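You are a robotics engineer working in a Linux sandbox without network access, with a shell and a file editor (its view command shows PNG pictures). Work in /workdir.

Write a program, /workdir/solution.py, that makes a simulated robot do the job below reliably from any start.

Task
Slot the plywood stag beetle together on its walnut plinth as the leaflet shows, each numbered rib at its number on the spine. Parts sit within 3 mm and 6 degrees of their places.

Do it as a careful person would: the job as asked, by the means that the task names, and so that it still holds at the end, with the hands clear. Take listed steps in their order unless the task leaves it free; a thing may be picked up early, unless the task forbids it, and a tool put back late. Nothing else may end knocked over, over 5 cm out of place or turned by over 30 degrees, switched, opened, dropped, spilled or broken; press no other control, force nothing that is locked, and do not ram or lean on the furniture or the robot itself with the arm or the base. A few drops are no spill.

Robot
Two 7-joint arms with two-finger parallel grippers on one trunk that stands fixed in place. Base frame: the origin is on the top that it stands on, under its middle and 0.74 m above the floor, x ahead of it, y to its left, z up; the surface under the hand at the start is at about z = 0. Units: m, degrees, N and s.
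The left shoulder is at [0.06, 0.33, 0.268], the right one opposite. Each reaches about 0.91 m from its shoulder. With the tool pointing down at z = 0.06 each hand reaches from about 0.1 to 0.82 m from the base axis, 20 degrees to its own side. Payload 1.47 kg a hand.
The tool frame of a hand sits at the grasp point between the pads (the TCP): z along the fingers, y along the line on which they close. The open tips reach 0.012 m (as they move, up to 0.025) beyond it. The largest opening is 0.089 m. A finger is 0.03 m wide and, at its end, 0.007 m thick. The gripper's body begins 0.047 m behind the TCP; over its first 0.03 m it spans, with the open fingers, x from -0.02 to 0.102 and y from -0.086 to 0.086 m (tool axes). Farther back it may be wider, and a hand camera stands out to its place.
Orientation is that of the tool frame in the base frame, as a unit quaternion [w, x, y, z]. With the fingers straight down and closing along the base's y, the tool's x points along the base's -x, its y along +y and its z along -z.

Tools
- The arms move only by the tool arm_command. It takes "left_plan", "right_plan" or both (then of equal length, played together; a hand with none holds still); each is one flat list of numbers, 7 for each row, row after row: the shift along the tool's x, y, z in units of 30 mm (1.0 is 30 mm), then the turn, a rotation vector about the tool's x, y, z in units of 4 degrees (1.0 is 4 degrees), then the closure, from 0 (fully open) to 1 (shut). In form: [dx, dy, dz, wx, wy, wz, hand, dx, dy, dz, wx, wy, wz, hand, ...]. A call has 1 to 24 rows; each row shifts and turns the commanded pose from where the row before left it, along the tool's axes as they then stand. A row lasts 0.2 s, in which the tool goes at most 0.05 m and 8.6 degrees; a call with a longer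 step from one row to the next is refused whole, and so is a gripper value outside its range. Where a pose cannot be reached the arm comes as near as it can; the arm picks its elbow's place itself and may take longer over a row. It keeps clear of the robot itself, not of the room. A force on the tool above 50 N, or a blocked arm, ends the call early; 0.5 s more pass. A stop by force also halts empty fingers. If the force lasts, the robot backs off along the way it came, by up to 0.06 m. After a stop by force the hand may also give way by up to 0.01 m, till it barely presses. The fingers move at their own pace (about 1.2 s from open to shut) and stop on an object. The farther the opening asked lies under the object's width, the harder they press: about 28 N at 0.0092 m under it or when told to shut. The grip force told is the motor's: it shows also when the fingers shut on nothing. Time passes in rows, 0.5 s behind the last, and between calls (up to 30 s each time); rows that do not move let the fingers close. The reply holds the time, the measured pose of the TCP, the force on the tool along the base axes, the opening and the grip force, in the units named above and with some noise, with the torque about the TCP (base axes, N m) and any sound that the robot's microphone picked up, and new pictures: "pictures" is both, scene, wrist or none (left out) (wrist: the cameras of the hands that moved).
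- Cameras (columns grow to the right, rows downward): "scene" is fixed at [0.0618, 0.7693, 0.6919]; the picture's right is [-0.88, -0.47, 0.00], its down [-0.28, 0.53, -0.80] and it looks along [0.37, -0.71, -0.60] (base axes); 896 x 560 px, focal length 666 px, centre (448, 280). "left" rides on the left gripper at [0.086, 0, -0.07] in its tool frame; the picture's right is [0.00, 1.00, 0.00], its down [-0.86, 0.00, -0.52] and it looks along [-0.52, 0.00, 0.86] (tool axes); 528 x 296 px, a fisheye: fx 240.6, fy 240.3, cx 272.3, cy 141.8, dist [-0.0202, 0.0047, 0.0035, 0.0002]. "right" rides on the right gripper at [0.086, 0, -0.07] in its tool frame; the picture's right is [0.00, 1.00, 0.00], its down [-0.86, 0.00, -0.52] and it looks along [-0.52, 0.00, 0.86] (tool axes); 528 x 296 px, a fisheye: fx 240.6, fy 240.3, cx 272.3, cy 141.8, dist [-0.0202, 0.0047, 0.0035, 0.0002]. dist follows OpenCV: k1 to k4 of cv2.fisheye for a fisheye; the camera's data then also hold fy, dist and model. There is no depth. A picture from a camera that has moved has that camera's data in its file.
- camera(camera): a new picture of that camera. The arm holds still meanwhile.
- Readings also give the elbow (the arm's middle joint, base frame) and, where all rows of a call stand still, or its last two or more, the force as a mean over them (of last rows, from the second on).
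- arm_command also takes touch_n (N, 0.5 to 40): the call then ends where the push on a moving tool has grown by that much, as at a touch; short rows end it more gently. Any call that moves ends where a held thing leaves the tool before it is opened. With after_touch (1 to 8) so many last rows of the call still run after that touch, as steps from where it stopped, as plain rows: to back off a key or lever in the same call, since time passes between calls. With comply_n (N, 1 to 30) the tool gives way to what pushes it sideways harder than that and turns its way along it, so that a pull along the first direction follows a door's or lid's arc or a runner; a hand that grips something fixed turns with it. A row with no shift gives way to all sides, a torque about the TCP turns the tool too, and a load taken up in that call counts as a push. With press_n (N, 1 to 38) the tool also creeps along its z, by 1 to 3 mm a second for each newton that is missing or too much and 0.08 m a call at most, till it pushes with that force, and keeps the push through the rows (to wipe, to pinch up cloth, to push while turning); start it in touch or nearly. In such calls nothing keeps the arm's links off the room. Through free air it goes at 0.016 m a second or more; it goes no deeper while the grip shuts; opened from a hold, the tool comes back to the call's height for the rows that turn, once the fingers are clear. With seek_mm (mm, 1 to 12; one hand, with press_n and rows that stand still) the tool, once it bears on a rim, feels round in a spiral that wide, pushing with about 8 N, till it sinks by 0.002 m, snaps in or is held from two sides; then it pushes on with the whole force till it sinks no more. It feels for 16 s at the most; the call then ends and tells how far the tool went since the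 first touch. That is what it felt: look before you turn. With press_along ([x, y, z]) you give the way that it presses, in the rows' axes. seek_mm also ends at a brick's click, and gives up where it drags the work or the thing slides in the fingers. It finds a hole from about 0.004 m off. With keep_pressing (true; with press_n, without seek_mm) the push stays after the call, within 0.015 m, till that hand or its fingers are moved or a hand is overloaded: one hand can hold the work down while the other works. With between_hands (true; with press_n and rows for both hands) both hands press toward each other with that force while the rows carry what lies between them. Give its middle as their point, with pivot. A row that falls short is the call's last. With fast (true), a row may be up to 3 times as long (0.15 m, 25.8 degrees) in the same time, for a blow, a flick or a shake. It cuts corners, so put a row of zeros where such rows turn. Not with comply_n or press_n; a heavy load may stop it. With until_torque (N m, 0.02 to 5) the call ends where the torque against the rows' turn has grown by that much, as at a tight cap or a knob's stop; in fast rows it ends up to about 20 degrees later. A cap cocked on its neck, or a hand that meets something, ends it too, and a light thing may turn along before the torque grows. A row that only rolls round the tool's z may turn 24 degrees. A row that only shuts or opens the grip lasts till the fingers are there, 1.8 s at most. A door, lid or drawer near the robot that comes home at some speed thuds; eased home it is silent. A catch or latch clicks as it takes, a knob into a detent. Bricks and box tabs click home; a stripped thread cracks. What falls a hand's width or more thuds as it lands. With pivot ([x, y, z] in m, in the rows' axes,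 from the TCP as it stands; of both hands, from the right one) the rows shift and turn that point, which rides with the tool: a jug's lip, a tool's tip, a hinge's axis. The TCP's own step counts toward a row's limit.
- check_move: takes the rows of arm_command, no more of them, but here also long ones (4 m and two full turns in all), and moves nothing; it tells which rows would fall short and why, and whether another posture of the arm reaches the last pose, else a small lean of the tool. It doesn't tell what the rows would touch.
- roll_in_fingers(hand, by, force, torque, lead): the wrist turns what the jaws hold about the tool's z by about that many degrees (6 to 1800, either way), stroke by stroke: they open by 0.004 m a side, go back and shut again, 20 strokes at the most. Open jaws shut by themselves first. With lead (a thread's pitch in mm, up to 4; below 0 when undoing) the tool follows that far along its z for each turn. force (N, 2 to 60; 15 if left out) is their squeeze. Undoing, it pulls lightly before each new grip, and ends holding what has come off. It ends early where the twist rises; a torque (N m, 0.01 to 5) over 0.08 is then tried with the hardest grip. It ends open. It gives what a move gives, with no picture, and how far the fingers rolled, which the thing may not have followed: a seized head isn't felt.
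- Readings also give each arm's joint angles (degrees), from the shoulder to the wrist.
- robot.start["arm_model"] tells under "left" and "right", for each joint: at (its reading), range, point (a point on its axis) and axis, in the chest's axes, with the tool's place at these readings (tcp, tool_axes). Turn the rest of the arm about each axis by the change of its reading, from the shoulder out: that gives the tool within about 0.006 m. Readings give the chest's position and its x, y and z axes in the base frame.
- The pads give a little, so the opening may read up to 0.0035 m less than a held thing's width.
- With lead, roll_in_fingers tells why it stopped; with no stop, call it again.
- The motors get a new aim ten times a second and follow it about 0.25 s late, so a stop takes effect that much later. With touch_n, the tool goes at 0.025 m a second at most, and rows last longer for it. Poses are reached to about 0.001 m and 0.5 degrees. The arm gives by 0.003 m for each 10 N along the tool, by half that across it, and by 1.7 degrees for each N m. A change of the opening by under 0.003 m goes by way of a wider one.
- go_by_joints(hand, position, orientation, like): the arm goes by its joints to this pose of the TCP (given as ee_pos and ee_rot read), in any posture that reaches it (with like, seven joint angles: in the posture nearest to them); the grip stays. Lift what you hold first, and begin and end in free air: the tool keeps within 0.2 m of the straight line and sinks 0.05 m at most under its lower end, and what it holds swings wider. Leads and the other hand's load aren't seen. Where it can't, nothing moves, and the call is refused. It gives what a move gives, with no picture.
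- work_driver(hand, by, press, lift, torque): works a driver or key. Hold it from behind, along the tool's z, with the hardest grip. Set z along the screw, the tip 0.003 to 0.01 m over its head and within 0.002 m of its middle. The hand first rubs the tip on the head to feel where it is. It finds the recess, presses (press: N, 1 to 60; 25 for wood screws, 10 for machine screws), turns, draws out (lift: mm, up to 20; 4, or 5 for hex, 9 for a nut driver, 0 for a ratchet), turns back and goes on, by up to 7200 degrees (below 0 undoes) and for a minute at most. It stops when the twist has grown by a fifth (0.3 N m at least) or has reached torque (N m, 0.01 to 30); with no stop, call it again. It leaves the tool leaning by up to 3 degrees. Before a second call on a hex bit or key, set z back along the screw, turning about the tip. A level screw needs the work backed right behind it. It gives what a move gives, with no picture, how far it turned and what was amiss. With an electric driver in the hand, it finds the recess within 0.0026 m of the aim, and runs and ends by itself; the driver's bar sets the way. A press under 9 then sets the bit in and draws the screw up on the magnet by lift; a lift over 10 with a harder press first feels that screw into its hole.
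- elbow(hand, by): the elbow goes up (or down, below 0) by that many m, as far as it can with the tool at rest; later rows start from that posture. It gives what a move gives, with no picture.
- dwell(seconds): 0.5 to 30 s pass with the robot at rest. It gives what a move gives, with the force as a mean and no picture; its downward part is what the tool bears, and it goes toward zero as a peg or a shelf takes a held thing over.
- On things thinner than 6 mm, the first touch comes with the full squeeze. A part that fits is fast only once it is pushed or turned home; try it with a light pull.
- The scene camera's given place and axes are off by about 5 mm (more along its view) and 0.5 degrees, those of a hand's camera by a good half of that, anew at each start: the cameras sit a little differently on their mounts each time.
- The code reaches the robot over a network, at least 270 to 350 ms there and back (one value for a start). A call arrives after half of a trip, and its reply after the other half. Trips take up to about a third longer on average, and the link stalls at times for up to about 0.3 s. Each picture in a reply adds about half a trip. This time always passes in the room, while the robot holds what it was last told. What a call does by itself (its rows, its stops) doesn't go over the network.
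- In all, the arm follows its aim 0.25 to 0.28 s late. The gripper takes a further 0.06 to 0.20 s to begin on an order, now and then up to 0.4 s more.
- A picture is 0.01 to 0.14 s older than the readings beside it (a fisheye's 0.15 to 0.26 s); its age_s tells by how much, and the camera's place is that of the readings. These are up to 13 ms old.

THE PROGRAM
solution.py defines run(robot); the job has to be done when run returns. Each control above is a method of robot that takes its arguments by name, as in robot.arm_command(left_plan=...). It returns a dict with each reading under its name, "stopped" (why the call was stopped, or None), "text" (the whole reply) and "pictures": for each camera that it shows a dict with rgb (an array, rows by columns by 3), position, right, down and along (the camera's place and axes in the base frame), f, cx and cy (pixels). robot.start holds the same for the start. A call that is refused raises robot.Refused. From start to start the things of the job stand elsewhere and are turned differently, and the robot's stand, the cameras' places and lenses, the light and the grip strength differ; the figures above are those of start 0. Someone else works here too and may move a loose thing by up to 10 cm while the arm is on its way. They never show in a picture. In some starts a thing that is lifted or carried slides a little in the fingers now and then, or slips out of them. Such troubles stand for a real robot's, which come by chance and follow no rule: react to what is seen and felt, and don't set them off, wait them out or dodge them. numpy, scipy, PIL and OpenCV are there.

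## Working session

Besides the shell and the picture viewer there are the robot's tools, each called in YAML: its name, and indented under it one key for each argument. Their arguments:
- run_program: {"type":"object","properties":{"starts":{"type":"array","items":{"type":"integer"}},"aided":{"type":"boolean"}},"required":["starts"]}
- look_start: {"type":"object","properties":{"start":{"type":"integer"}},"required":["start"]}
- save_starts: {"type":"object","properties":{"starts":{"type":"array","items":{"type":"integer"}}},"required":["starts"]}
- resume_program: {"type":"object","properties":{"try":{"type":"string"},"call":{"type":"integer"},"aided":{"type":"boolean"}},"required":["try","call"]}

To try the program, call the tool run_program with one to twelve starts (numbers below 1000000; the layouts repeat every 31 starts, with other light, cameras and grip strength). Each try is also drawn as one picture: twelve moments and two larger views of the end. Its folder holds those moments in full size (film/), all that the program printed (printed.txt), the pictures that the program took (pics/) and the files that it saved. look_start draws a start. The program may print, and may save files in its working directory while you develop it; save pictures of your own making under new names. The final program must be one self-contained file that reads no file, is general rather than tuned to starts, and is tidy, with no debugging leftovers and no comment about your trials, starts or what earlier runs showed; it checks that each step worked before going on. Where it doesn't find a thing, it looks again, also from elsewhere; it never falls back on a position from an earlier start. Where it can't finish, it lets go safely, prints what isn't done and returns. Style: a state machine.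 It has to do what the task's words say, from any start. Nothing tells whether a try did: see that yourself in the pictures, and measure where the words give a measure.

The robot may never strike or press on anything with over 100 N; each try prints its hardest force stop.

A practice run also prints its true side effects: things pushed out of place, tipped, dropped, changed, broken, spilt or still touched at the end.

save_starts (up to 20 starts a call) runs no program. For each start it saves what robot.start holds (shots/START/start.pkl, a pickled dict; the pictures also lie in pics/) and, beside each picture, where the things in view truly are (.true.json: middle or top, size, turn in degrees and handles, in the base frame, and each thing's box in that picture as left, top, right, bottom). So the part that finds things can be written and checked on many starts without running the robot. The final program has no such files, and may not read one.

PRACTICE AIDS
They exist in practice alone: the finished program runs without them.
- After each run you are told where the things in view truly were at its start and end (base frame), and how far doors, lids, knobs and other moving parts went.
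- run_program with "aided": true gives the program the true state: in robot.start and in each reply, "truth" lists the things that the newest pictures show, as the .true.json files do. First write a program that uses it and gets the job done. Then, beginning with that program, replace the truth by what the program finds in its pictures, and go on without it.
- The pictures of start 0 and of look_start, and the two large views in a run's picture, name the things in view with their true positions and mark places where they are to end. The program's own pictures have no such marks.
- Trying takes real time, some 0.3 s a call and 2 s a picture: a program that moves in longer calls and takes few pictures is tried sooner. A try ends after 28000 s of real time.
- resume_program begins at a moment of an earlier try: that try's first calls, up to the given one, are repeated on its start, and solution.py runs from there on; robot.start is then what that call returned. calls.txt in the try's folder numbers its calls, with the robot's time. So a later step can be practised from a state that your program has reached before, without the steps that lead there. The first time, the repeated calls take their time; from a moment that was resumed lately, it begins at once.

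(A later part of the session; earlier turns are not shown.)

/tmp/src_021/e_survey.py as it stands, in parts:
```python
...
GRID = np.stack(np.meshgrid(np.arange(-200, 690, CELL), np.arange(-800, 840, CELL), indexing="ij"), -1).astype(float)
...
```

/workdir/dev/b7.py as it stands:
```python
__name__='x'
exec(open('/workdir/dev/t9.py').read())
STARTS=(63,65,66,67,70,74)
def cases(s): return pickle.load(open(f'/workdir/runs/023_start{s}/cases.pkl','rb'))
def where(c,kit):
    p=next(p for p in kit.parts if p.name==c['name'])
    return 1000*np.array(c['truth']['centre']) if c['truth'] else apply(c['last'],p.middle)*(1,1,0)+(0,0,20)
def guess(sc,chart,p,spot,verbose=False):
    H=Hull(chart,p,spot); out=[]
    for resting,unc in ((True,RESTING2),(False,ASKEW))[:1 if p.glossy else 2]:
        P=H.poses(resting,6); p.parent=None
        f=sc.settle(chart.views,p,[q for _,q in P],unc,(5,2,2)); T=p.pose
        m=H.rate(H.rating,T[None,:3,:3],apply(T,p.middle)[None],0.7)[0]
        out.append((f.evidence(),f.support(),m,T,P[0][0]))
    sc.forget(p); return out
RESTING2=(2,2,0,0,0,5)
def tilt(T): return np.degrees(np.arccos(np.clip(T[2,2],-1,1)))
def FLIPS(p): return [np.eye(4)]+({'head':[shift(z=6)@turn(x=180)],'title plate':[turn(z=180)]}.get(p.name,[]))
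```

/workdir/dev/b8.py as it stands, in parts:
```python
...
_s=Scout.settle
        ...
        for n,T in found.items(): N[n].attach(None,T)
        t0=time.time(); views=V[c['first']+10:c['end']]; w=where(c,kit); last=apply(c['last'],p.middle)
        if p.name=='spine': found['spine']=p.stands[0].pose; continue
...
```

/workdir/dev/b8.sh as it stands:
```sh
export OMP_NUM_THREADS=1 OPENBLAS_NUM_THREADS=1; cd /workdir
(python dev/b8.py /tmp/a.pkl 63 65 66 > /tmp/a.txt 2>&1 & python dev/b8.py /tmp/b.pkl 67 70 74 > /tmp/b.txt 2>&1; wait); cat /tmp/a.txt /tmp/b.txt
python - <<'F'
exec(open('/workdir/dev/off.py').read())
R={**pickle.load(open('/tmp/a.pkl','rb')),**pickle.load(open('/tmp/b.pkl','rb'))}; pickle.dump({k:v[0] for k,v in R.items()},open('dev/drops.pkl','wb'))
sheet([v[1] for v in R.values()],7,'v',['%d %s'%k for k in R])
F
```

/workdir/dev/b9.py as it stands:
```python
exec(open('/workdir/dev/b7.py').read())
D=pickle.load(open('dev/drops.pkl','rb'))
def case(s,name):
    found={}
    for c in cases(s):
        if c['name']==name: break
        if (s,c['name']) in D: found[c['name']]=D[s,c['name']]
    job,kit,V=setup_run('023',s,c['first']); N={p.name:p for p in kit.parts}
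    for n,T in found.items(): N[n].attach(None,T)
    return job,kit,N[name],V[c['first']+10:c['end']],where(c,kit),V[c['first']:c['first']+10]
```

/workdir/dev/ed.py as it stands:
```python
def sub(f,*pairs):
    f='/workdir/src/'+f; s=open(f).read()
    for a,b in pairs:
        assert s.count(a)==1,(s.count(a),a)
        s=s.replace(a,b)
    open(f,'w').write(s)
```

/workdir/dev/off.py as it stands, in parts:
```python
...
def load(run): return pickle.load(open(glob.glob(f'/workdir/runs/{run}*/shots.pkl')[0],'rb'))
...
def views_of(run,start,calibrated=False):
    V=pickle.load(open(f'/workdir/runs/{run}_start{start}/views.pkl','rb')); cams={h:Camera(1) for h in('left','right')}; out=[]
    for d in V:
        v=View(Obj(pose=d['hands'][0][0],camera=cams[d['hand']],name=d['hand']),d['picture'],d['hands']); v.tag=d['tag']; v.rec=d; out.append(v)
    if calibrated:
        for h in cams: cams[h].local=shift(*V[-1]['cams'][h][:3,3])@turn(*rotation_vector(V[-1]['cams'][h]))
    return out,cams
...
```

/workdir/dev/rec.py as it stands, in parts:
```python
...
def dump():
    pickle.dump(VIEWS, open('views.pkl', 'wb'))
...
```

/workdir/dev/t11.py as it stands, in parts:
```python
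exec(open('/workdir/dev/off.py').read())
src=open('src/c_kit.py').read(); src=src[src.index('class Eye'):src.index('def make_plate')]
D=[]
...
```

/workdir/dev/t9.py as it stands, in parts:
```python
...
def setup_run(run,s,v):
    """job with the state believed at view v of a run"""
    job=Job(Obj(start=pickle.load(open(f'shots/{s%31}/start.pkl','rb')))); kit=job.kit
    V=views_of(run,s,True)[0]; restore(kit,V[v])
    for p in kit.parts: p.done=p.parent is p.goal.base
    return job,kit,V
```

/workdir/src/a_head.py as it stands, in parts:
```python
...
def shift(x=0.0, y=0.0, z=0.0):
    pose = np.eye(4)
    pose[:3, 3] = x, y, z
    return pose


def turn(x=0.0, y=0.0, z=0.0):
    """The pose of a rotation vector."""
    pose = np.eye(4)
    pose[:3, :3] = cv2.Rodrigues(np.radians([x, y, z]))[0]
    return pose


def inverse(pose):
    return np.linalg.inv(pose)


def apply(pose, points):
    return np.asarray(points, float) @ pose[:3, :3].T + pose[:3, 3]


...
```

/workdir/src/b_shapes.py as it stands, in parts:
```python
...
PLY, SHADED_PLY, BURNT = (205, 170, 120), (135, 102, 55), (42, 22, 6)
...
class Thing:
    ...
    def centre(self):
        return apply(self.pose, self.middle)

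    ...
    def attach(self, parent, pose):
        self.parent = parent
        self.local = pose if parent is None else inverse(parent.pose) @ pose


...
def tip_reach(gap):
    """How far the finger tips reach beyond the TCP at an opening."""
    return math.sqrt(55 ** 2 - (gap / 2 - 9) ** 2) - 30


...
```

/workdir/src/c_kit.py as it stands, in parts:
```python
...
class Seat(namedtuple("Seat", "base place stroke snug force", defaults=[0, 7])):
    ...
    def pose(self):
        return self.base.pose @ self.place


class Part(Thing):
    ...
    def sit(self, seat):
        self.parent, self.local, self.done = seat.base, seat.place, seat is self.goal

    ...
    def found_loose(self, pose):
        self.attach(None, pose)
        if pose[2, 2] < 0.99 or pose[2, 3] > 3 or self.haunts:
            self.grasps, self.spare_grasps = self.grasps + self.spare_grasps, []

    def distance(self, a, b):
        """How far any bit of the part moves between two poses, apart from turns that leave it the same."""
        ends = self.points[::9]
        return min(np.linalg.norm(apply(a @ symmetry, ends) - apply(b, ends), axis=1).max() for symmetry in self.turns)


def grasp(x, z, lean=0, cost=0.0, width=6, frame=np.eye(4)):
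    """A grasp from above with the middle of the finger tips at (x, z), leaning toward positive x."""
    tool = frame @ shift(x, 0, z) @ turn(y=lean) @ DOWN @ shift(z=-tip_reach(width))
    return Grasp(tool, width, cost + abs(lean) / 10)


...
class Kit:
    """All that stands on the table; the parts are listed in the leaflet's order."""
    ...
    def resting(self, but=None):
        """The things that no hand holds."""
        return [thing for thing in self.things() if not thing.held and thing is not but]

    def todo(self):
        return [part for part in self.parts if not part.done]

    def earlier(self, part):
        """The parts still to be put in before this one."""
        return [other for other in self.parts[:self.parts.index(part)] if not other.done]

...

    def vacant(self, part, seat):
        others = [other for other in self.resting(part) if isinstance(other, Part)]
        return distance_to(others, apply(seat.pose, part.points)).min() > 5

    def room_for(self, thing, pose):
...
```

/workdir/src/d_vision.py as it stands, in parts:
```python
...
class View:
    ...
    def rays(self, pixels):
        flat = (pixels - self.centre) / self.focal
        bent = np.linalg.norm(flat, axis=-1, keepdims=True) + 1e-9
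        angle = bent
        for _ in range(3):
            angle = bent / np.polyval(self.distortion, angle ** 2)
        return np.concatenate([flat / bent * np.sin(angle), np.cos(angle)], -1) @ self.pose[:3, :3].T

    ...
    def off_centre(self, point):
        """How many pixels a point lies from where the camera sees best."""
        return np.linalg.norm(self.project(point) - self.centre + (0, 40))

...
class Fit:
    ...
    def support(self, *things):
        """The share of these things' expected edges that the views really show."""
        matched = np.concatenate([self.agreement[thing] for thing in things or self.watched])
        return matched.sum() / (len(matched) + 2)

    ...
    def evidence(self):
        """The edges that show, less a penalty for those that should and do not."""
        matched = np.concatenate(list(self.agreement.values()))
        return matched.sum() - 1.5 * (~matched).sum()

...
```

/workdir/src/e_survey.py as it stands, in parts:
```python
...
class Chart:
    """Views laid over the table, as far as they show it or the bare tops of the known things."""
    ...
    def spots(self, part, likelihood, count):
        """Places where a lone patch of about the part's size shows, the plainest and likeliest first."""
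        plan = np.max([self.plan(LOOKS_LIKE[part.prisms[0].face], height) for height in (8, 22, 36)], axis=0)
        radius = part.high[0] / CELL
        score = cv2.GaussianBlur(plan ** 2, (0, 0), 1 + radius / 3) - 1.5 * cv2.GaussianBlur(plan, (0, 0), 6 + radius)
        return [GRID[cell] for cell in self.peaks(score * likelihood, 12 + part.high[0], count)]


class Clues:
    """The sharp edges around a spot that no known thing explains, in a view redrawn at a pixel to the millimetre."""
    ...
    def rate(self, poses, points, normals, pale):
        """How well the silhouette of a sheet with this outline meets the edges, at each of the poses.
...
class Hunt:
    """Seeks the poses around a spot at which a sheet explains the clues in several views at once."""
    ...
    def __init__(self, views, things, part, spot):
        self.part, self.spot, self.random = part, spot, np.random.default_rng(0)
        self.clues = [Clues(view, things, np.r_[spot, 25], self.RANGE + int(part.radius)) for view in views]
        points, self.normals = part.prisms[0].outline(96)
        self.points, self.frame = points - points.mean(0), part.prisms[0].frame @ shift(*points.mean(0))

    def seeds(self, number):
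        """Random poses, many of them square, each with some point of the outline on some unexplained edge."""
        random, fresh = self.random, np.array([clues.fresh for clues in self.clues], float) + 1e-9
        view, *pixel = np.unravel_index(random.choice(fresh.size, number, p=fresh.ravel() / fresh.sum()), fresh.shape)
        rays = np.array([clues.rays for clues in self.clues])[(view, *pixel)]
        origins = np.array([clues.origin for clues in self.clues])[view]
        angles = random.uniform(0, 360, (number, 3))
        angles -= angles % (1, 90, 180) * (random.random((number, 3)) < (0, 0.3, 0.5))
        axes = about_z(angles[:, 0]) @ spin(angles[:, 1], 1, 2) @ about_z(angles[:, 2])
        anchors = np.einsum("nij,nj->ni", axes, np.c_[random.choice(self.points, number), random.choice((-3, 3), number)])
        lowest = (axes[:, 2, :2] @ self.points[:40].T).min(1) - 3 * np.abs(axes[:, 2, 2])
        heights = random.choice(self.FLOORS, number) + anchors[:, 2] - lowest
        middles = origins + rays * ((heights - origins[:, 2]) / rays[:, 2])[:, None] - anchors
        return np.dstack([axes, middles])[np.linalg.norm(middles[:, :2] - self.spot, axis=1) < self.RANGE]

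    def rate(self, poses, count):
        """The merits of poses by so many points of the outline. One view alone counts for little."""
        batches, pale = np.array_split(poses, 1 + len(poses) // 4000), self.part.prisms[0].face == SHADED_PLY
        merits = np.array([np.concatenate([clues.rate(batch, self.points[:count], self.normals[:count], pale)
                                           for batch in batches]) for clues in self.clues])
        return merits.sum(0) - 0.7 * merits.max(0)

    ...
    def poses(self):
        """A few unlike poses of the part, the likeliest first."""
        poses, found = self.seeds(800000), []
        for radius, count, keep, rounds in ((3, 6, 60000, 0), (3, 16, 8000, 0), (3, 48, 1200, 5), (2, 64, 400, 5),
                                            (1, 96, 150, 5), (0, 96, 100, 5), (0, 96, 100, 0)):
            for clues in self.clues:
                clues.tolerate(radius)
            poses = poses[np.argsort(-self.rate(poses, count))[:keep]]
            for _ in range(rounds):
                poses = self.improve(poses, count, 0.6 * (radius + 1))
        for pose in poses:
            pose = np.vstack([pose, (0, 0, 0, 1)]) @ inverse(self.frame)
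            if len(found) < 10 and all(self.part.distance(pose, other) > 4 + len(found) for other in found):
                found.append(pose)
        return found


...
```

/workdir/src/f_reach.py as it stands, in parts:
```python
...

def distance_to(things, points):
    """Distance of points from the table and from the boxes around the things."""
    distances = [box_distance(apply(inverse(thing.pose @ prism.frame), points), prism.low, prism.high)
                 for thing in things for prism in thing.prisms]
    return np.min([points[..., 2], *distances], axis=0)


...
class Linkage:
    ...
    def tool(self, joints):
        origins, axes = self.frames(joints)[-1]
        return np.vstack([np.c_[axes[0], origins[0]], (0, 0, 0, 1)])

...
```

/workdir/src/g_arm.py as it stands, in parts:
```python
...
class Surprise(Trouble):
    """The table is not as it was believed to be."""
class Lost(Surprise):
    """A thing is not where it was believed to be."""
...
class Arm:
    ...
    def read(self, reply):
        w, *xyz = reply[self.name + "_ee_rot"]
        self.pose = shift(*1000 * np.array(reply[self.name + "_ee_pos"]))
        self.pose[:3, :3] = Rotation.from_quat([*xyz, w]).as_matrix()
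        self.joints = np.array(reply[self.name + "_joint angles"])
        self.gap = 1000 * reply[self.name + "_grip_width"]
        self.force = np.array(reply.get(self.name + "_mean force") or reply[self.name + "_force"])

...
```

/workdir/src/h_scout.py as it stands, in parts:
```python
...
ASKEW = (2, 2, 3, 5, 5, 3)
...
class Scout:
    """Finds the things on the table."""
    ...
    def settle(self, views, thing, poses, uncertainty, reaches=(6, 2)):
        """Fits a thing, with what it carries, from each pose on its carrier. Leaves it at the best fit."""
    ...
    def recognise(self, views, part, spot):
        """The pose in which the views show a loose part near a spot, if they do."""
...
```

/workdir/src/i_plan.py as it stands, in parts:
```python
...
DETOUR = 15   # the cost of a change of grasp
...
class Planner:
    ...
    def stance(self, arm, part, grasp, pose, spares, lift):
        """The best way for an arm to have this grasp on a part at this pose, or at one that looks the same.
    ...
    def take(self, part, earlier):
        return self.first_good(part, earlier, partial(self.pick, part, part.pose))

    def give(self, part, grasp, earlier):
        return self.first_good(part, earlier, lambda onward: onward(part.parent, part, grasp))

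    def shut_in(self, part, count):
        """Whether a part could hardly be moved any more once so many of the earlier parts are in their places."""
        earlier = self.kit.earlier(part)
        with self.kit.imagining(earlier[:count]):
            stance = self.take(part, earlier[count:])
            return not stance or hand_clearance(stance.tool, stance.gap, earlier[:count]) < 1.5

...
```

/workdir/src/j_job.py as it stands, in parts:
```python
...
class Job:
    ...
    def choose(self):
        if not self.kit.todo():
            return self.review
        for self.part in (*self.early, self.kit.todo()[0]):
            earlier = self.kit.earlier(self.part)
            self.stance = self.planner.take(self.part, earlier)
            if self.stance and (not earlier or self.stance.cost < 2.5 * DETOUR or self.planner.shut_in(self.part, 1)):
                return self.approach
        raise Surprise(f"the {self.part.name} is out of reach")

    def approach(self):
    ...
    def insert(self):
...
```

```bash
cd /workdir && python - <<'F'
import sys; sys.path.insert(0,'dev')
from ed import sub
sub('c_kit.py',('''    def vacant(self, part, seat):''','''    def level(self, spot):
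        """The height of the table, rack or plinth at a spot."""
        return max(slab.high[2] * (distance_to([slab], np.r_[spot, 14]) < 0) for slab in (self.plinth, *self.racks))

    def vacant(self, part, seat):'''),
('''        self.attach(None, pose)
        if pose[2, 2] < 0.99 or pose[2, 3] > 3 or self.haunts:''','''        """Takes note of where the part lies. One that belongs flat, like the head, is the same either side up."""
        over = self.high[2] == 6 and pose[2, 2] < 0
        self.attach(None, pose @ shift(z=6) @ turn(x=180) if over else pose)
        if pose[2, 2] < 0.99 or pose[2, 3] > 3 or self.haunts:'''))
F
sed -i "s/w=where(c,kit); last/w=where(c,kit) if (s,p.name)!=(63,'title plate') else np.array([330,-155,0]); last/" dev/b8.py
sh dev/b8.sh | awk '/NONE/{print} {n++} END{print n}'
cat > dev/b10.py <<'F'
exec(open('/workdir/dev/b9.py').read())
LOG=[]; _s=Scout.settle
def st(self,*a):
    f=_s(self,*a); LOG.append((f.evidence(),f.support())); return f
Scout.settle=st
for k,(s,n) in enumerate(list(D)[int(sys.argv[1])::2]):
    job,kit,p,views,w,_=case(s,n); p.attach(None,D[s,n]); out=[]; K=Kit()
    for q in (K.neck,K.parts[13],K.parts[(4,11,19,0,8)[k%5]]):
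        LOG.clear(); kit.parts.append(q); q.local=None; T=job.scout.recognise(views,q,w[:2]); kit.parts.pop()
        out.append('%s %.0f %.2f'%(q.name,*max(LOG))+(' FALSE %s %.0f'%(apply(T,q.middle)-w,tilt(T)) if T is not None else ''))
    print(s,n,*out,sep=' | ',flush=True)
F
export OMP_NUM_THREADS=1; python dev/b10.py 0 & python dev/b10.py 1; wait
```

```text
40
63 | title plate | neck -36 0.45 | left wing rail -48 0.38 | rib 1 -25 0.48
63 | left wing rail | neck 22 0.67 | left wing rail -34 0.53 | rib 1 -2 0.56
63 | neck | neck -57 0.48 | left wing rail -48 0.48 | rib 8 -12 0.45
63 | rib 7 | neck -45 0.41 | left wing rail -30 0.52 | rib 8 -46 0.43
63 | rib 1 | neck -4 0.56 | left wing rail -4 0.59 | feeler 6 0.63
63 | narrow leg arch | neck -8 0.51 | left wing rail -6 0.58 | feeler 4 0.63
63 | head | neck -19 0.53 | left wing rail 6 0.65 | wide leg arch 0 0.00
65 | rib 3 | neck -88 0.29 | left wing rail -58 0.46 | wide leg arch -96 0.32
65 | right wing rail | neck 53 0.84 FALSE [-82.87   2.52 -24.52] 22 | left wing rail 42 0.70 | rib 5 44 0.88
65 | rib 8 | neck -55 0.25 | left wing rail -8 0.56 | rib 5 -24 0.27
65 | neck | neck -52 0.41 | left wing rail -20 0.54 | rib 1 1 0.56
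65 | wide leg arch | neck 22 0.65 | left wing rail -48 0.47 | rib 1 2 0.60
65 | head | neck -4 0.58 | left wing rail 22 0.64 | rib 8 38 0.76
66 | rib 6 | neck -42 0.44 | left wing rail -28 0.49 | rib 8 -4 0.55
66 | left wing rail | neck -21 0.49 | left wing rail -74 0.43 | feeler 14 0.64
66 | feeler | neck -7 0.44 | left wing rail 90 0.93 FALSE [ 65.67 -43.52 -12.19] 96 | feeler 17 0.79
66 | neck | neck 2 0.60 | left wing rail -164 0.42 | wide leg arch -86 0.47
66 | head | neck -6 0.54 | left wing rail 0 0.00 | wide leg arch 18 0.74
66 | narrow leg arch | neck -4 0.57 | left wing rail 54 0.74 FALSE [ -40.78 -104.24   30.31] 46 | rib 5 -4 0.58
67 | rib 6 | neck -74 0.34 | left wing rail -3 0.59 | rib 5 56 0.92 FALSE [ 33.59   1.02 -12.67] 7
67 | medium leg arch | neck 32 0.68 | left wing rail 50 0.68 FALSE [104.57  52.29 -32.5 ] 150 | rib 1 11 0.64
67 | title plate | neck 19 0.66 | left wing rail -20 0.47 | rib 1 2 0.58
67 | head | neck -5 0.57 | left wing rail -31 0.50 | rib 8 -8 0.49
67 | neck | neck 4 0.67 | left wing rail 12 0.67 | rib 8 1 0.33
67 | feeler | neck -18 0.54 | left wing rail -8 0.45 | feeler 100 0.82 FALSE [0.35 0.3  1.06] 93
67 | left wing rail | neck -10 0.53 | left wing rail -58 0.44 | feeler -12 0.54
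70 | right wing rail | neck -32 0.35 | left wing rail 0 0.00 | wide leg arch 12 0.65
70 | wide leg arch | neck 42 0.80 | left wing rail 105 0.93 FALSE [ 42.94  50.54 -29.78] 103 | wide leg arch -22 0.45
70 | head | neck 0 0.00 | left wing rail -34 0.21 | rib 5 101 0.98 FALSE [-26.67  23.26 -16.79] 90
70 | rib 7 | neck 22 0.77 | left wing rail 32 0.71 | rib 5 42 0.81
70 | rib 2 | neck 24 0.78 | left wing rail 2 0.59 | rib 1 17 0.79
70 | neck | neck -18 0.56 | left wing rail -90 0.45 | rib 1 -18 0.52
70 | title plate | neck -6 0.46 | left wing rail -50 0.45 | rib 8 9 0.63
74 | right wing rail | neck 48 0.89 FALSE [ 63.04  18.87 -15.42] 56 | left wing rail 48 0.78 FALSE [ 54.56  46.12 -13.49] 110 | rib 8 35 0.85
74 | rib 6 | neck 6 0.61 | left wing rail -24 0.55 | feeler 25 0.69
74 | rib 8 | neck -13 0.51 | left wing rail -82 0.45 | feeler -22 0.53
74 | medium leg arch | neck 78 0.84 FALSE [105.44  22.33   0.04] 135 | left wing rail 120 0.80 FALSE [108.43  36.88  -3.84] 136 | wide leg arch 94 0.74 FALSE [97.85 52.4   5.1 ] 135
74 | head | neck 41 0.95 | left wing rail 16 0.89 | wide leg arch 15 0.88
74 | title plate | neck -11 0.56 | left wing rail -16 0.53 | rib 5 -16 0.38
74 | neck | neck 11 0.71 | left wing rail 1 0.33 | rib 5 100 0.98 FALSE [ 4.87 92.43  0.4 ] 91
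```

```bash
cd /workdir && cat > dev/b10.py <<'F'
exec(open('/workdir/dev/b9.py').read())
R=[]
def probe(job,kit,views,q,spot):
    things=kit.things(); H=Hunt(views,things,q,spot); q.parent=None; out=[]
    for P in H.poses():
        f=job.scout.settle(views,q,[P],ASKEW,(4,2,2)); pale=q.prisms[0].face==SHADED_PLY
        m=sorted(float(c.rate((P@H.frame)[None,:3],H.points,H.normals,pale)[0]) for c in H.clues)
        d=distance_to([kit.plinth,*kit.racks],apply(q.pose,q.points))
        out.append(dict(ev=f.evidence(),su=f.support(),m=m,sunk=(d<-1.5).mean(),low=apply(q.pose,q.points)[:,2].min(),tilt=tilt(q.pose),seen=len(f.agreement[q])/len(q.points)/len(views),T=q.pose))
    q.local=None; return out
for k,(s,n) in enumerate(list(D)[int(sys.argv[1])::2]):
    job,kit,p,views,w,_=case(s,n); spot=apply(D[s,n],p.middle)[:2]+5
    R.append((s,n,n,True,probe(job,kit,views,p,spot)))
    p.attach(None,D[s,n]); K=Kit()
    for q in (K.neck,K.parts[13],K.parts[(4,11,19,0,8)[k%5]]):
        kit.parts.append(q); q.local=None; R.append((s,n,q.name,False,probe(job,kit,views,q,w[:2]))); kit.parts.pop()
pickle.dump(R,open('/tmp/r%s.pkl'%sys.argv[1],'wb'))
F
export OMP_NUM_THREADS=1; python dev/b10.py 0 & python dev/b10.py 1; wait; python - <<'F'
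import pickle,numpy as np
R=pickle.load(open('/tmp/r0.pkl','rb'))+pickle.load(open('/tmp/r1.pkl','rb'))
for truth in (True,False):
    L=[]
    for s,n,q,t,out in R:
        b=max(out,key=lambda o:o['ev'])
        if t==truth and (t or b['ev']>30): L.append((sum(b['m'])-0.7*max(b['m']),'%d %-15s ev %4.0f su %.2f m %s sunk %.2f low %.0f tilt %.0f seen %.2f'%(s,q,b['ev'],b['su'],np.round(b['m'],2),b['sunk'],b['low'],b['tilt'],b['seen'])))
    print(truth); [print('%.2f'%m,l) for m,l in sorted(L)[:14 if truth else 99]]
F
```

```text
True
0.07 70 rib 2           ev  108 su 0.80 m [0.   0.04 0.1 ] sunk 0.00 low 16 tilt 1 seen 0.29
0.08 65 wide leg arch   ev  272 su 0.95 m [0.03 0.04 0.04] sunk 0.12 low 6 tilt 0 seen 0.28
0.10 65 rib 3           ev   58 su 0.70 m [-0.1   0.15  0.16] sunk 0.12 low 12 tilt 47 seen 0.24
0.13 63 rib 7           ev  132 su 0.96 m [0.03 0.05 0.15] sunk 0.39 low 4 tilt 3 seen 0.22
0.14 67 left wing rail  ev  200 su 0.95 m [0.02 0.09 0.09] sunk 0.14 low 12 tilt 95 seen 0.29
0.15 66 narrow leg arch ev  242 su 0.92 m [0.05 0.08 0.08] sunk 0.13 low 7 tilt 0 seen 0.30
0.16 70 right wing rail ev  206 su 0.91 m [0.04 0.07 0.15] sunk 0.55 low 5 tilt 1 seen 0.34
0.21 74 right wing rail ev  203 su 0.97 m [0.01 0.15 0.15] sunk 0.54 low 4 tilt 3 seen 0.28
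0.25 66 feeler          ev  134 su 0.89 m [0.08 0.12 0.15] sunk 0.28 low 6 tilt 3 seen 0.26
0.25 63 rib 1           ev   60 su 0.90 m [0.09 0.1  0.21] sunk 0.24 low 6 tilt 16 seen 0.18
0.27 74 rib 6           ev  100 su 0.81 m [0.09 0.13 0.14] sunk 0.12 low 12 tilt 43 seen 0.27
0.28 74 title plate     ev  158 su 0.80 m [0.06 0.15 0.22] sunk 0.00 low 16 tilt 0 seen 0.63
0.28 65 rib 8           ev  120 su 0.94 m [0.11 0.11 0.17] sunk 0.21 low 4 tilt 14 seen 0.22
0.30 74 rib 8           ev  134 su 0.94 m [0.11 0.14 0.16] sunk 0.25 low 6 tilt 106 seen 0.25
False
-0.05 67 rib 5           ev   56 su 0.92 m [-0.04 -0.03  0.03] sunk 0.28 low -8 tilt 7 seen 0.06
0.00 70 left wing rail  ev  105 su 0.93 m [-0.06  0.04  0.05] sunk 0.60 low 1 tilt 103 seen 0.16
0.01 70 rib 5           ev   42 su 0.81 m [-0.11  0.08  0.12] sunk 0.31 low 2 tilt 2 seen 0.07
0.03 70 left wing rail  ev   32 su 0.71 m [-0.05  0.05  0.06] sunk 0.21 low -2 tilt 157 seen 0.13
0.04 65 rib 5           ev   44 su 0.88 m [-0.01  0.04  0.04] sunk 0.65 low -13 tilt 119 seen 0.05
0.04 66 left wing rail  ev   90 su 0.93 m [-0.01  0.03  0.07] sunk 0.55 low 7 tilt 96 seen 0.13
0.04 70 rib 5           ev   60 su 0.97 m [0.   0.03 0.04] sunk 0.70 low -12 tilt 110 seen 0.06
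0.05 67 left wing rail  ev   50 su 0.68 m [0.   0.01 0.12] sunk 0.22 low -10 tilt 150 seen 0.32
0.05 65 rib 8           ev   38 su 0.76 m [0.02 0.03 0.03] sunk 0.40 low -8 tilt 65 seen 0.14
0.06 74 left wing rail  ev   48 su 0.78 m [0.   0.04 0.07] sunk 0.55 low -3 tilt 110 seen 0.13
0.06 65 left wing rail  ev   42 su 0.70 m [0.01 0.03 0.06] sunk 0.08 low -4 tilt 77 seen 0.20
0.06 74 rib 5           ev   40 su 0.91 m [-0.01  0.04  0.1 ] sunk 0.67 low -13 tilt 116 seen 0.04
0.09 74 rib 8           ev   35 su 0.85 m [0.   0.07 0.09] sunk 0.68 low 4 tilt 89 seen 0.08
0.10 66 left wing rail  ev   54 su 0.74 m [-0.05  0.11  0.12] sunk 0.00 low 49 tilt 46 seen 0.19
0.13 74 neck            ev   48 su 0.89 m [0.   0.1  0.11] sunk 0.47 low -5 tilt 56 seen 0.16
0.13 70 neck            ev   42 su 0.80 m [0.03 0.07 0.12] sunk 0.50 low -8 tilt 43 seen 0.21
0.15 74 neck            ev   41 su 0.95 m [-0.    0.11  0.11] sunk 0.54 low 5 tilt 56 seen 0.11
0.16 65 neck            ev   53 su 0.84 m [0.03 0.09 0.17] sunk 0.78 low -17 tilt 22 seen 0.22
0.25 67 neck            ev   32 su 0.68 m [0.   0.18 0.21] sunk 0.00 low -1 tilt 37 seen 0.36
0.34 74 left wing rail  ev  120 su 0.80 m [0.   0.25 0.29] sunk 0.02 low -2 tilt 136 seen 0.30
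0.41 74 neck            ev   78 su 0.84 m [0.   0.31 0.33] sunk 0.00 low 7 tilt 135 seen 0.32
0.43 74 wide leg arch   ev   94 su 0.74 m [-0.05  0.35  0.39] sunk 0.02 low -4 tilt 135 seen 0.24
```

```bash
cd /workdir && python - <<'F'
import sys; sys.path.insert(0,'dev')
from ed import sub
sub('e_survey.py',
('''        self.clues = [Clues(view''','''        self.furniture = [thing for thing in things if not isinstance(thing, Part)]
        self.clues = [Clues(view'''),
('''    def seeds(self, number):''','''    def depths(self, axes):
        """How far the sheet reaches below its middle when turned so."""
        return 3 * np.abs(axes[:, 2, 2]) - (axes[:, 2, :2] @ self.points[:40].T).min(1)

    def possible(self, poses):
        """Those of the poses that are near the spot and not sunk into the table or the furniture."""
        poses = poses[np.linalg.norm(poses[:, :2, 3] - self.spot, axis=1) < self.RANGE]
        return poses[(distance_to(self.furniture, poses[..., 3]) > 0.5) & (self.depths(poses) < poses[:, 2, 3] + 3)]

    def seeds(self, number):'''),
('''        lowest = (axes[:, 2, :2] @ self.points[:40].T).min(1) - 3 * np.abs(axes[:, 2, 2])
        heights = random.choice(self.FLOORS, number) + anchors[:, 2] - lowest
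        middles = origins + rays * ((heights - origins[:, 2]) / rays[:, 2])[:, None] - anchors
        return np.dstack([axes, middles])[np.linalg.norm(middles[:, :2] - self.spot, axis=1) < self.RANGE]
''','''        heights = random.choice(self.FLOORS, number) + self.depths(axes) + anchors[:, 2]
        return np.dstack([axes, origins + rays * ((heights - origins[:, 2]) / rays[:, 2])[:, None] - anchors])
'''),
('''            poses = poses[np.argsort(-self.rate(poses, count))[:keep]]''','''            poses = self.possible(poses)
            poses = poses[np.argsort(-self.rate(poses, count))[:keep]]'''))
F
sh dev/b8.sh | awk '/NONE/{print} /err [0-9][0-9]/{print} /err [3-9]\./{print} /Error/{print} {n++} END{print n}'
cat > dev/b11.py <<'F'
"""can each dropped part be taken, with the model built up to it?"""
exec(open('/workdir/dev/b9.py').read())
def desc(st,p):
    g=st.grasp; return '%s w%d at %s dir %s'%(st.arm.name[0],g.width,apply(g.tool,(0,0,tip_reach(g.width))).round(),g.tool[:3,2].round(1))
for k,(s,n) in enumerate(list(D)[int(sys.argv[1])::2]):
    if sys.argv[2:] and '%d %s'%(s,n) not in sys.argv[2:]: continue
    C=cases(s); job,kit,V=setup_run('023',s,C[0]['first']-1); N={p.name:p for p in kit.parts}; p=N[n]
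    kit.extinguisher.local=shift(y=kit.leaflet.local[1,3])
    for q in kit.earlier(p): q.sit(q.goal)
    p.found_loose(D[s,n]); t0=time.time(); st=job.planner.take(p,[]); line='%d %-15s tilt %3.0f z %2.0f cost %5.1f %3.0fs '%(s,n,tilt(p.pose),p.centre[2],st.cost,time.time()-t0)
    if st:
        line+=desc(st,p); p.parent,p.local=st.arm,inverse(st.grasp.tool); g=job.planner.give(p,st.grasp,[])
        if g.taker:
            line+=' > '+desc(g.taker,p); p.parent,p.local=g.taker.arm,inverse(g.taker.grasp.tool); g=job.planner.give(p,g.taker.grasp,[])
        line+=' > '+('goal' if g.seat is p.goal else 'stand' if g.seat else '??')
    print(line,flush=True)
F
export OMP_NUM_THREADS=1; (timeout 450 python dev/b11.py 0 > /tmp/a.txt 2>&1 & timeout 450 python dev/b11.py 1 > /tmp/b.txt 2>&1; wait); sort /tmp/a.txt /tmp/b.txt
```

```text
63 rib 7           from last   5  120 0.94 |   16 0.64 err 3.5 tilt 11/0 5s 
40
63 head            tilt   0 z 29 cost   1.1   0s l w54 at [12.  0. -3.] dir [ 0.  0. -1.] > goal
63 left wing rail  tilt   0 z 36 cost   2.4   0s r w6 at [-11.   0.  33.] dir [ 0.  0. -1.] > goal
63 narrow leg arch tilt   0 z 45 cost   1.6   0s l w6 at [ 0.  0. 37.] dir [ 0.  0. -1.] > goal
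63 neck            tilt 180 z 12 cost  26.2  15s l w6 at [14.  0. 13.] dir [-0.  0.  1.] > r w6 at [-20.   0.   9.] dir [ 0.3  0.  -1. ] > goal
63 rib 1           tilt  19 z 27 cost   3.9   0s l w6 at [-20.   0.  16.] dir [ 0.3  0.  -1. ] > goal
63 rib 7           tilt  11 z 28 cost   2.8   0s l w6 at [-21.   0.  17.] dir [ 0.  0. -1.] > goal
63 title plate     tilt  90 z 33 cost  20.6  19s l w32 at [17. -2. 16.] dir [ 0. -1. -0.] > r w76 at [  0. -11.  14.] dir [ 0. -0. -1.] > goal
65 head            tilt   0 z 29 cost   2.5   0s r w54 at [12.  0. -3.] dir [ 0.  0. -1.] > goal
65 neck            tilt  26 z 28 cost   5.9   0s l w6 at [-21.   0.   9.] dir [ 0.  0. -1.] > goal
65 rib 3           tilt  46 z 31 cost   inf   7s 
65 rib 8           tilt  15 z 31 cost   4.4   0s l w6 at [-21.   0.  14.] dir [ 0.  0. -1.] > goal
65 right wing rail tilt  87 z 17 cost  24.5  16s r w40 at [17.  2. 20.] dir [ 0.  1. -0.] > l w6 at [-24.   0.  30.] dir [ 0.3  0.  -0.9] > goal
65 wide leg arch   tilt   0 z 36 cost   0.8   0s l w6 at [ 0.  0. 37.] dir [ 0.  0. -1.] > goal
66 feeler          tilt   3 z 24 cost   1.1   0s l w6 at [38.  0. 14.] dir [ 0.  0. -1.] > goal
66 head            tilt   0 z 29 cost   2.5   0s r w54 at [12.  0. -3.] dir [ 0.  0. -1.] > goal
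66 left wing rail  tilt   0 z 36 cost   2.5   0s r w6 at [-11.   0.  33.] dir [ 0.  0. -1.] > goal
66 narrow leg arch tilt   0 z 36 cost   0.9   0s l w6 at [ 0.  0. 37.] dir [ 0.  0. -1.] > goal
66 neck            tilt 170 z 17 cost  24.7  16s r w6 at [ 8.  0. 11.] dir [-0.5  0.   0.9] > l w6 at [-21.   0.   9.] dir [ 0.  0. -1.] > goal
66 rib 6           tilt   0 z 42 cost   3.1   0s r w6 at [-21.   0.  24.] dir [ 0.  0. -1.] > goal
67 feeler          tilt  90 z 19 cost  21.6  15s r w21 at [17.  2. 11.] dir [ 0.  1. -0.] > l w6 at [-38.   0.  14.] dir [-0.  0. -1.] > goal
67 head            tilt   0 z 29 cost   4.8   0s r w54 at [12.  0. -3.] dir [-0.3  0.  -1. ] > goal
67 left wing rail  tilt  90 z 19 cost   inf   7s 
67 medium leg arch tilt   6 z 41 cost   0.9   0s l w6 at [ 0.  0. 37.] dir [ 0.  0. -1.] > goal
67 neck            tilt 180 z 12 cost  26.3  16s r w6 at [ 8.  0. 11.] dir [-0.5  0.   0.9] > l w6 at [-21.   0.   9.] dir [ 0.  0. -1.] > goal
67 rib 6           tilt   7 z 37 cost   3.1   0s l w6 at [-21.   0.  24.] dir [ 0.  0. -1.] > goal
67 title plate     tilt  90 z 19 cost  22.2  13s r w32 at [17. -2. 16.] dir [ 0. -1. -0.] > l w76 at [  0. -11.  14.] dir [ 0. -0. -1.] > goal
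70 head            tilt   0 z 29 cost   1.2   0s r w54 at [12.  0. -3.] dir [ 0.  0. -1.] > goal
70 neck            tilt  90 z  3 cost  25.0  24s l w24 at [17. -2. 12.] dir [ 0. -1. -0.] > r w6 at [-20.   0.   9.] dir [ 0.3 -0.  -1. ] > goal
70 rib 2           tilt   0 z 36 cost   3.7   0s l w6 at [-21.   0.  14.] dir [ 0.  0. -1.] > goal
70 rib 7           tilt  90 z 19 cost  23.0  12s l w44 at [17.  2. 22.] dir [ 0.  1. -0.] > r w6 at [-20.   0.  17.] dir [ 0.3 -0.  -1. ] > goal
70 right wing rail tilt   3 z 26 cost   2.4   0s l w6 at [-11.   0.  33.] dir [ 0.  0. -1.] > goal
70 title plate     tilt 180 z 16 cost  26.2  16s l w6 at [14.  0. 11.] dir [-0.5  0.   0.9] > r w76 at [  0. -11.  14.] dir [ 0. -0. -1.] > goal
70 wide leg arch   tilt   9 z 38 cost   0.8   0s l w6 at [ 0.  0. 37.] dir [ 0.  0. -1.] > goal
74 head            tilt  17 z 18 cost   5.4   0s l w54 at [12.  0.  1.] dir [ 0.  0. -1.] > goal
74 medium leg arch tilt  90 z 19 cost  23.0   8s l w59 at [40. -2. 29.] dir [ 0. -1. -0.] > r w6 at [ 0.  0. 37.] dir [ 0.3  0.  -1. ] > goal
74 neck            tilt  90 z  3 cost  25.1  25s l w24 at [17. -2. 12.] dir [ 0. -1. -0.] > r w6 at [-20.   0.   9.] dir [ 0.3 -0.  -1. ] > goal
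74 rib 6           tilt  43 z 34 cost   7.4   1s l w6 at [-20.   0.  24.] dir [ 0.3  0.  -1. ] > goal
74 rib 8           tilt 106 z 33 cost   8.3   0s l w6 at [16.  0. 23.] dir [-0.7  0.  -0.7] > goal
74 right wing rail tilt   5 z 26 cost   2.7   0s r w6 at [-11.   0.  33.] dir [ 0.  0. -1.] > goal
74 title plate     tilt  15 z 33 cost   1.6   0s l w76 at [  0. -11.  14.] dir [ 0. -0. -1.] > goal
```

```bash
cd /workdir && python - <<'F'
import sys; sys.path.insert(0,'dev')
from ed import sub
sub('c_kit.py',('''        others = [other for other in self.resting(part) if isinstance(other, Part)]
        return distance_to(others, apply(seat.pose, part.points)).min() > 5
''','''        """Whether a seat is free for a part, and leaves room for a hand at the loose ones."""
        return all(distance_to([other], apply(seat.pose, part.points), np.inf).min() > (5 if other.parent else 30)
                   for other in self.resting(part) if isinstance(other, Part))

    def around(self, part):
        """The parts that hem in a loose one, the nearest first."""
        gaps = {other: distance_to([other], apply(part.pose, part.points), np.inf).min() for other in self.todo()}
        return [other for other in sorted(gaps, key=gaps.get) if other is not part and gaps[other] < 25 and not part.parent]
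'''))
sub('f_reach.py',('''def distance_to(things, points):
    """Distance of points from the table and from the boxes around the things."""''','''def distance_to(things, points, floor=0):
    """Distance of points from the boxes around the things, and from a floor this far under the table's top."""'''),
('np.min([points[..., 2], *distances]','np.min([points[..., 2] + floor, *distances]'))
sub('j_job.py',('''        for self.part in (*self.early, self.kit.todo()[0]):
            earlier = self.kit.earlier(self.part)
            self.stance = self.planner.take(self.part, earlier)
            if self.stance and (not earlier or self.stance.cost < 2.5 * DETOUR or self.planner.shut_in(self.part, 1)):
                return self.approach
        raise Surprise(f"the {self.part.name} is out of reach")
''','''        due = self.kit.todo()[0]
        for self.part in (*self.early, due, *self.kit.around(due)):
            self.stance = self.planner.take(self.part, self.kit.earlier(self.part))
            can_wait = self.part in self.early and self.part is not due and self.stance.cost > 2.5 * DETOUR
            if self.stance and (not can_wait or self.planner.shut_in(self.part, 1)):
                return self.approach
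        raise Lost(due, "is out of reach") if due.parent is None else Surprise(f"the {due.name} is out of reach")
'''))
F
cat > dev/b12.py <<'F'
"""neck and eyes at the start: rank of the true spot, and recognition in the close views"""
exec(open('/workdir/dev/b7.py').read())
LOG=[]; _s=Scout.settle
def st(self,*a):
    f=_s(self,*a); LOG.append((f.evidence(),f.support())); return f
Scout.settle=st
L=[('021',s) for s in (31,33,37,38,41,42,44,45,46,47,51,61)]+[('023',s) for s in STARTS]
for run,s in L[int(sys.argv[1])::2]:
    V=views_of(run,s,True)[0]; k=next((i for i,v in enumerate(V) if v.tag.startswith('approach')),None)
    job,kit,V=setup_run(run,s,k); n=10 if run=='023' else 8; out=[]; true={p:p.pose for p in (*kit.eyes,kit.neck) if p.known}
    for p in true: p.local=None
    like=(np.abs(GRID[..., 1] - kit.leaflet.pose[1, 3]) < 620) & (GRID[..., 0] > -70)
    for p,T in true.items():
        c=apply(T,p.middle); S=Chart(V[:n],kit.things()).spots(p,like,4); d=[int(math.dist(x,c[:2])) for x in S]
        views=sorted([v for v in V[:k] if v.off_centre(c)<60],key=lambda v:math.dist(v.pose[:3,3],c))[:2]
        LOG.clear(); P=job.scout.recognise(views,p,S[int(np.argmin(d))] if min(d)<40 else c[:2])
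        out.append('%s %s %.0f %.2f %s'%(p.name[-4:],d[:1+int(np.argmin(d))],*max(LOG),'NONE' if P is None else '%.1f t%.0f'%(p.distance(P,T),tilt(P)))); p.attach(None,T)
    print(s,*out,sep=' | ',flush=True)
F
export OMP_NUM_THREADS=1; python dev/b12.py 0 & python dev/b12.py 1; wait
```

```text
33 |  eye [0] 38 0.85 0.2 t0 |  eye [147, 532, 646, 37] 30 0.80 0.1 t0 | neck [751] 72 0.84 0.2 t0
31 |  eye [120, 401, 1] 59 0.97 0.1 t0 |  eye [3] 56 0.97 0.1 t0 | neck [4] 122 0.98 0.2 t0
38 |  eye [856, 449, 1] 62 0.97 0.1 t0 |  eye [608, 2] 61 0.97 0.1 t0 | neck [783, 3] 124 0.98 0.1 t0
37 |  eye [135, 88] 26 0.75 1.1 t0 |  eye [228, 276, 152] 60 0.88 0.6 t90 | neck [6] 116 0.96 0.1 t0
42 |  eye [194, 3] 58 0.85 0.4 t90 |  eye [1] 38 0.85 0.7 t0 | neck [620, 693, 3] 120 0.98 0.1 t0
41 |  eye [303, 650, 805, 3] 41 0.86 0.6 t0 |  eye [0] 56 0.97 0.1 t0 | neck [571] 124 0.98 0.1 t0
45 |  eye [1] 58 0.97 0.7 t0 |  eye [295] 53 0.96 0.4 t0 | neck [2] 110 0.97 0.1 t0
44 |  eye [197, 309, 2] 34 0.79 0.9 t0 |  eye [292, 2] 61 0.97 0.1 t0 | neck [2] 122 0.98 0.2 t0
47 |  eye [289, 2] 22 0.73 1.1 t0 |  eye [3] 48 0.89 0.0 t0 | neck [639, 403, 657, 3] -2 0.58 NONE
46 |  eye [2] 53 0.96 0.7 t0 |  eye [1] 58 0.97 0.1 t0 | neck [649, 653, 635, 456] 111 0.97 0.1 t0
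61 |  eye [311, 236, 0] -22 0.31 NONE |  eye [4] 46 0.94 0.1 t0 | neck [508, 170] 116 0.98 0.1 t0
51 |  eye [122] 39 0.84 0.7 t0 |  eye [1] 23 0.75 0.7 t0 | neck [450, 179] 114 0.91 0.2 t0
65 |  eye [0] 48 0.93 0.6 t0 |  eye [3] 40 0.85 0.1 t0 | neck [6] 108 0.96 0.0 t0
63 |  eye [259, 255, 4] 40 0.90 0.0 t0 |  eye [259, 263, 268, 253] 60 0.97 0.0 t0 | neck [655, 606, 571, 447] 154 0.99 0.1 t0
67 |  eye [180, 1] 53 0.96 0.6 t0 |  eye [2] 58 0.97 0.0 t0 | neck [357] 102 0.93 0.2 t0
66 |  eye [1] 48 0.91 0.5 t0 |  eye [3] 48 0.90 0.1 t0 | neck [619, 724, 1059, 614] 118 0.98 0.1 t0
74 |  eye [146, 61, 66, 55] 57 0.97 0.1 t0 |  eye [257, 247] 63 0.97 0.3 t0 | neck [481, 528, 452, 265] 111 0.97 0.1 t0
70 |  eye [94, 1] 58 0.97 0.1 t0 |  eye [311, 0] 59 0.97 0.1 t0 | neck [605, 684, 532] 121 0.98 0.1 t0
```

```bash
cd /workdir && sed -n 48,125p /tmp/src_021/e_survey.py | grep -v "^$" | sed -n '1,32p;56,80p'; for s in 33 46 51; do grep -c "" runs/021_start$s/log.txt; grep -m3 "settle v" runs/021_start$s/log.txt; done
```

```text
class Chart:
    """Views laid over a plan of the table, leaving out the hands and the things already known."""
    def __init__(self, views, things):
        self.views, self.layers = views, {}
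        self.clear = [self.background(view, things) for view in views]
    @staticmethod
    def background(view, things):
        height, width = view.image.shape[:2]
        pixels = np.stack(np.meshgrid(np.arange(0.5, width, 2), np.arange(0.5, height, 2)), -1)
        clear = view.shows(pixels, 3, 1.0) & np.isinf(view.render(pixels, things)[0])
        return cv2.erode(cv2.resize(clear.astype(np.uint8), (width, height)), np.ones((5, 5))) > 0
    def shares(self, kind, points, unseen=0.0):
        """For an array of rows of points, the share of the views that show this kind of colour there.
        Near views count most.
        """
        votes, counts = 0.01 * unseen, 0.01
        if kind not in self.layers:
            self.layers[kind] = [np.dstack([kind(*tones(view)) & clear, clear]).astype(np.float32)
                                 for view, clear in zip(self.views, self.clear)]
        for view, layers in zip(self.views, self.layers[kind]):
            layers = cv2.remap(layers, view.project(points).astype(np.float32), None, cv2.INTER_LINEAR)
            weight = (430 / np.linalg.norm(points - view.pose[:3, 3], axis=-1)) ** 4
            votes, counts = votes + weight * layers[..., 0], counts + weight * layers[..., 1]
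        return votes / counts
    def plan(self, kind, height, unseen=0.0):
        return self.shares(kind, np.insert(GRID, 2, height, -1), unseen)
    def covered(self, part, pose):
        """How much of a part at this pose has its colour, with nothing known to explain that."""
        return self.shares(LOOKS_LIKE[part.prisms[0].face], apply(pose, 0.8 * part.points + 0.2 * part.middle)[None]).mean()
    @staticmethod
    def peaks(score, apart, count):
        for _ in range(count):
        score = cv2.GaussianBlur(plan, (0, 0), 1 + radius / 3) - 2.5 * cv2.GaussianBlur(plan, (0, 0), 6 + radius)
        return [GRID[cell] for cell in self.peaks(score, 12 + part.high[0], count)]
947
     settle v5 plinth 1 0.92 164 [250.4 170.   -1.7] [  -0.   -0. -133.]
     settle v5 plinth 1 0.30 -148 [427.7 472.4   0.7] [ 0.  0. 95.]
     settle v5 rack of the ribs 1 0.90 686 [376.  484.1  -3.8] [  0.   0. -89.]
900
     settle v5 plinth 1 0.95 190 [329.6 203.6   1.4] [  0.   0. -76.]
     settle v5 plinth 1 0.44 -86 [385.8 -88.1  -1.4] [ -0.  -0. -90.]
     settle v5 rack of the ribs 1 0.94 814 [363.1 537.3   2.8] [  0.   0. -90.]
763
     settle v5 plinth 1 0.90 172 [311.2 195.5   3.1] [ -0.  -0. -90.]
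     settle v5 plinth 1 0.32 -156 [315.7 345.1  -0.4] [ 0.  0. 87.]
     settle v5 rack of the ribs 1 0.89 654 [372.9 482.3   3.1] [ -0.  -0. -92.]
```

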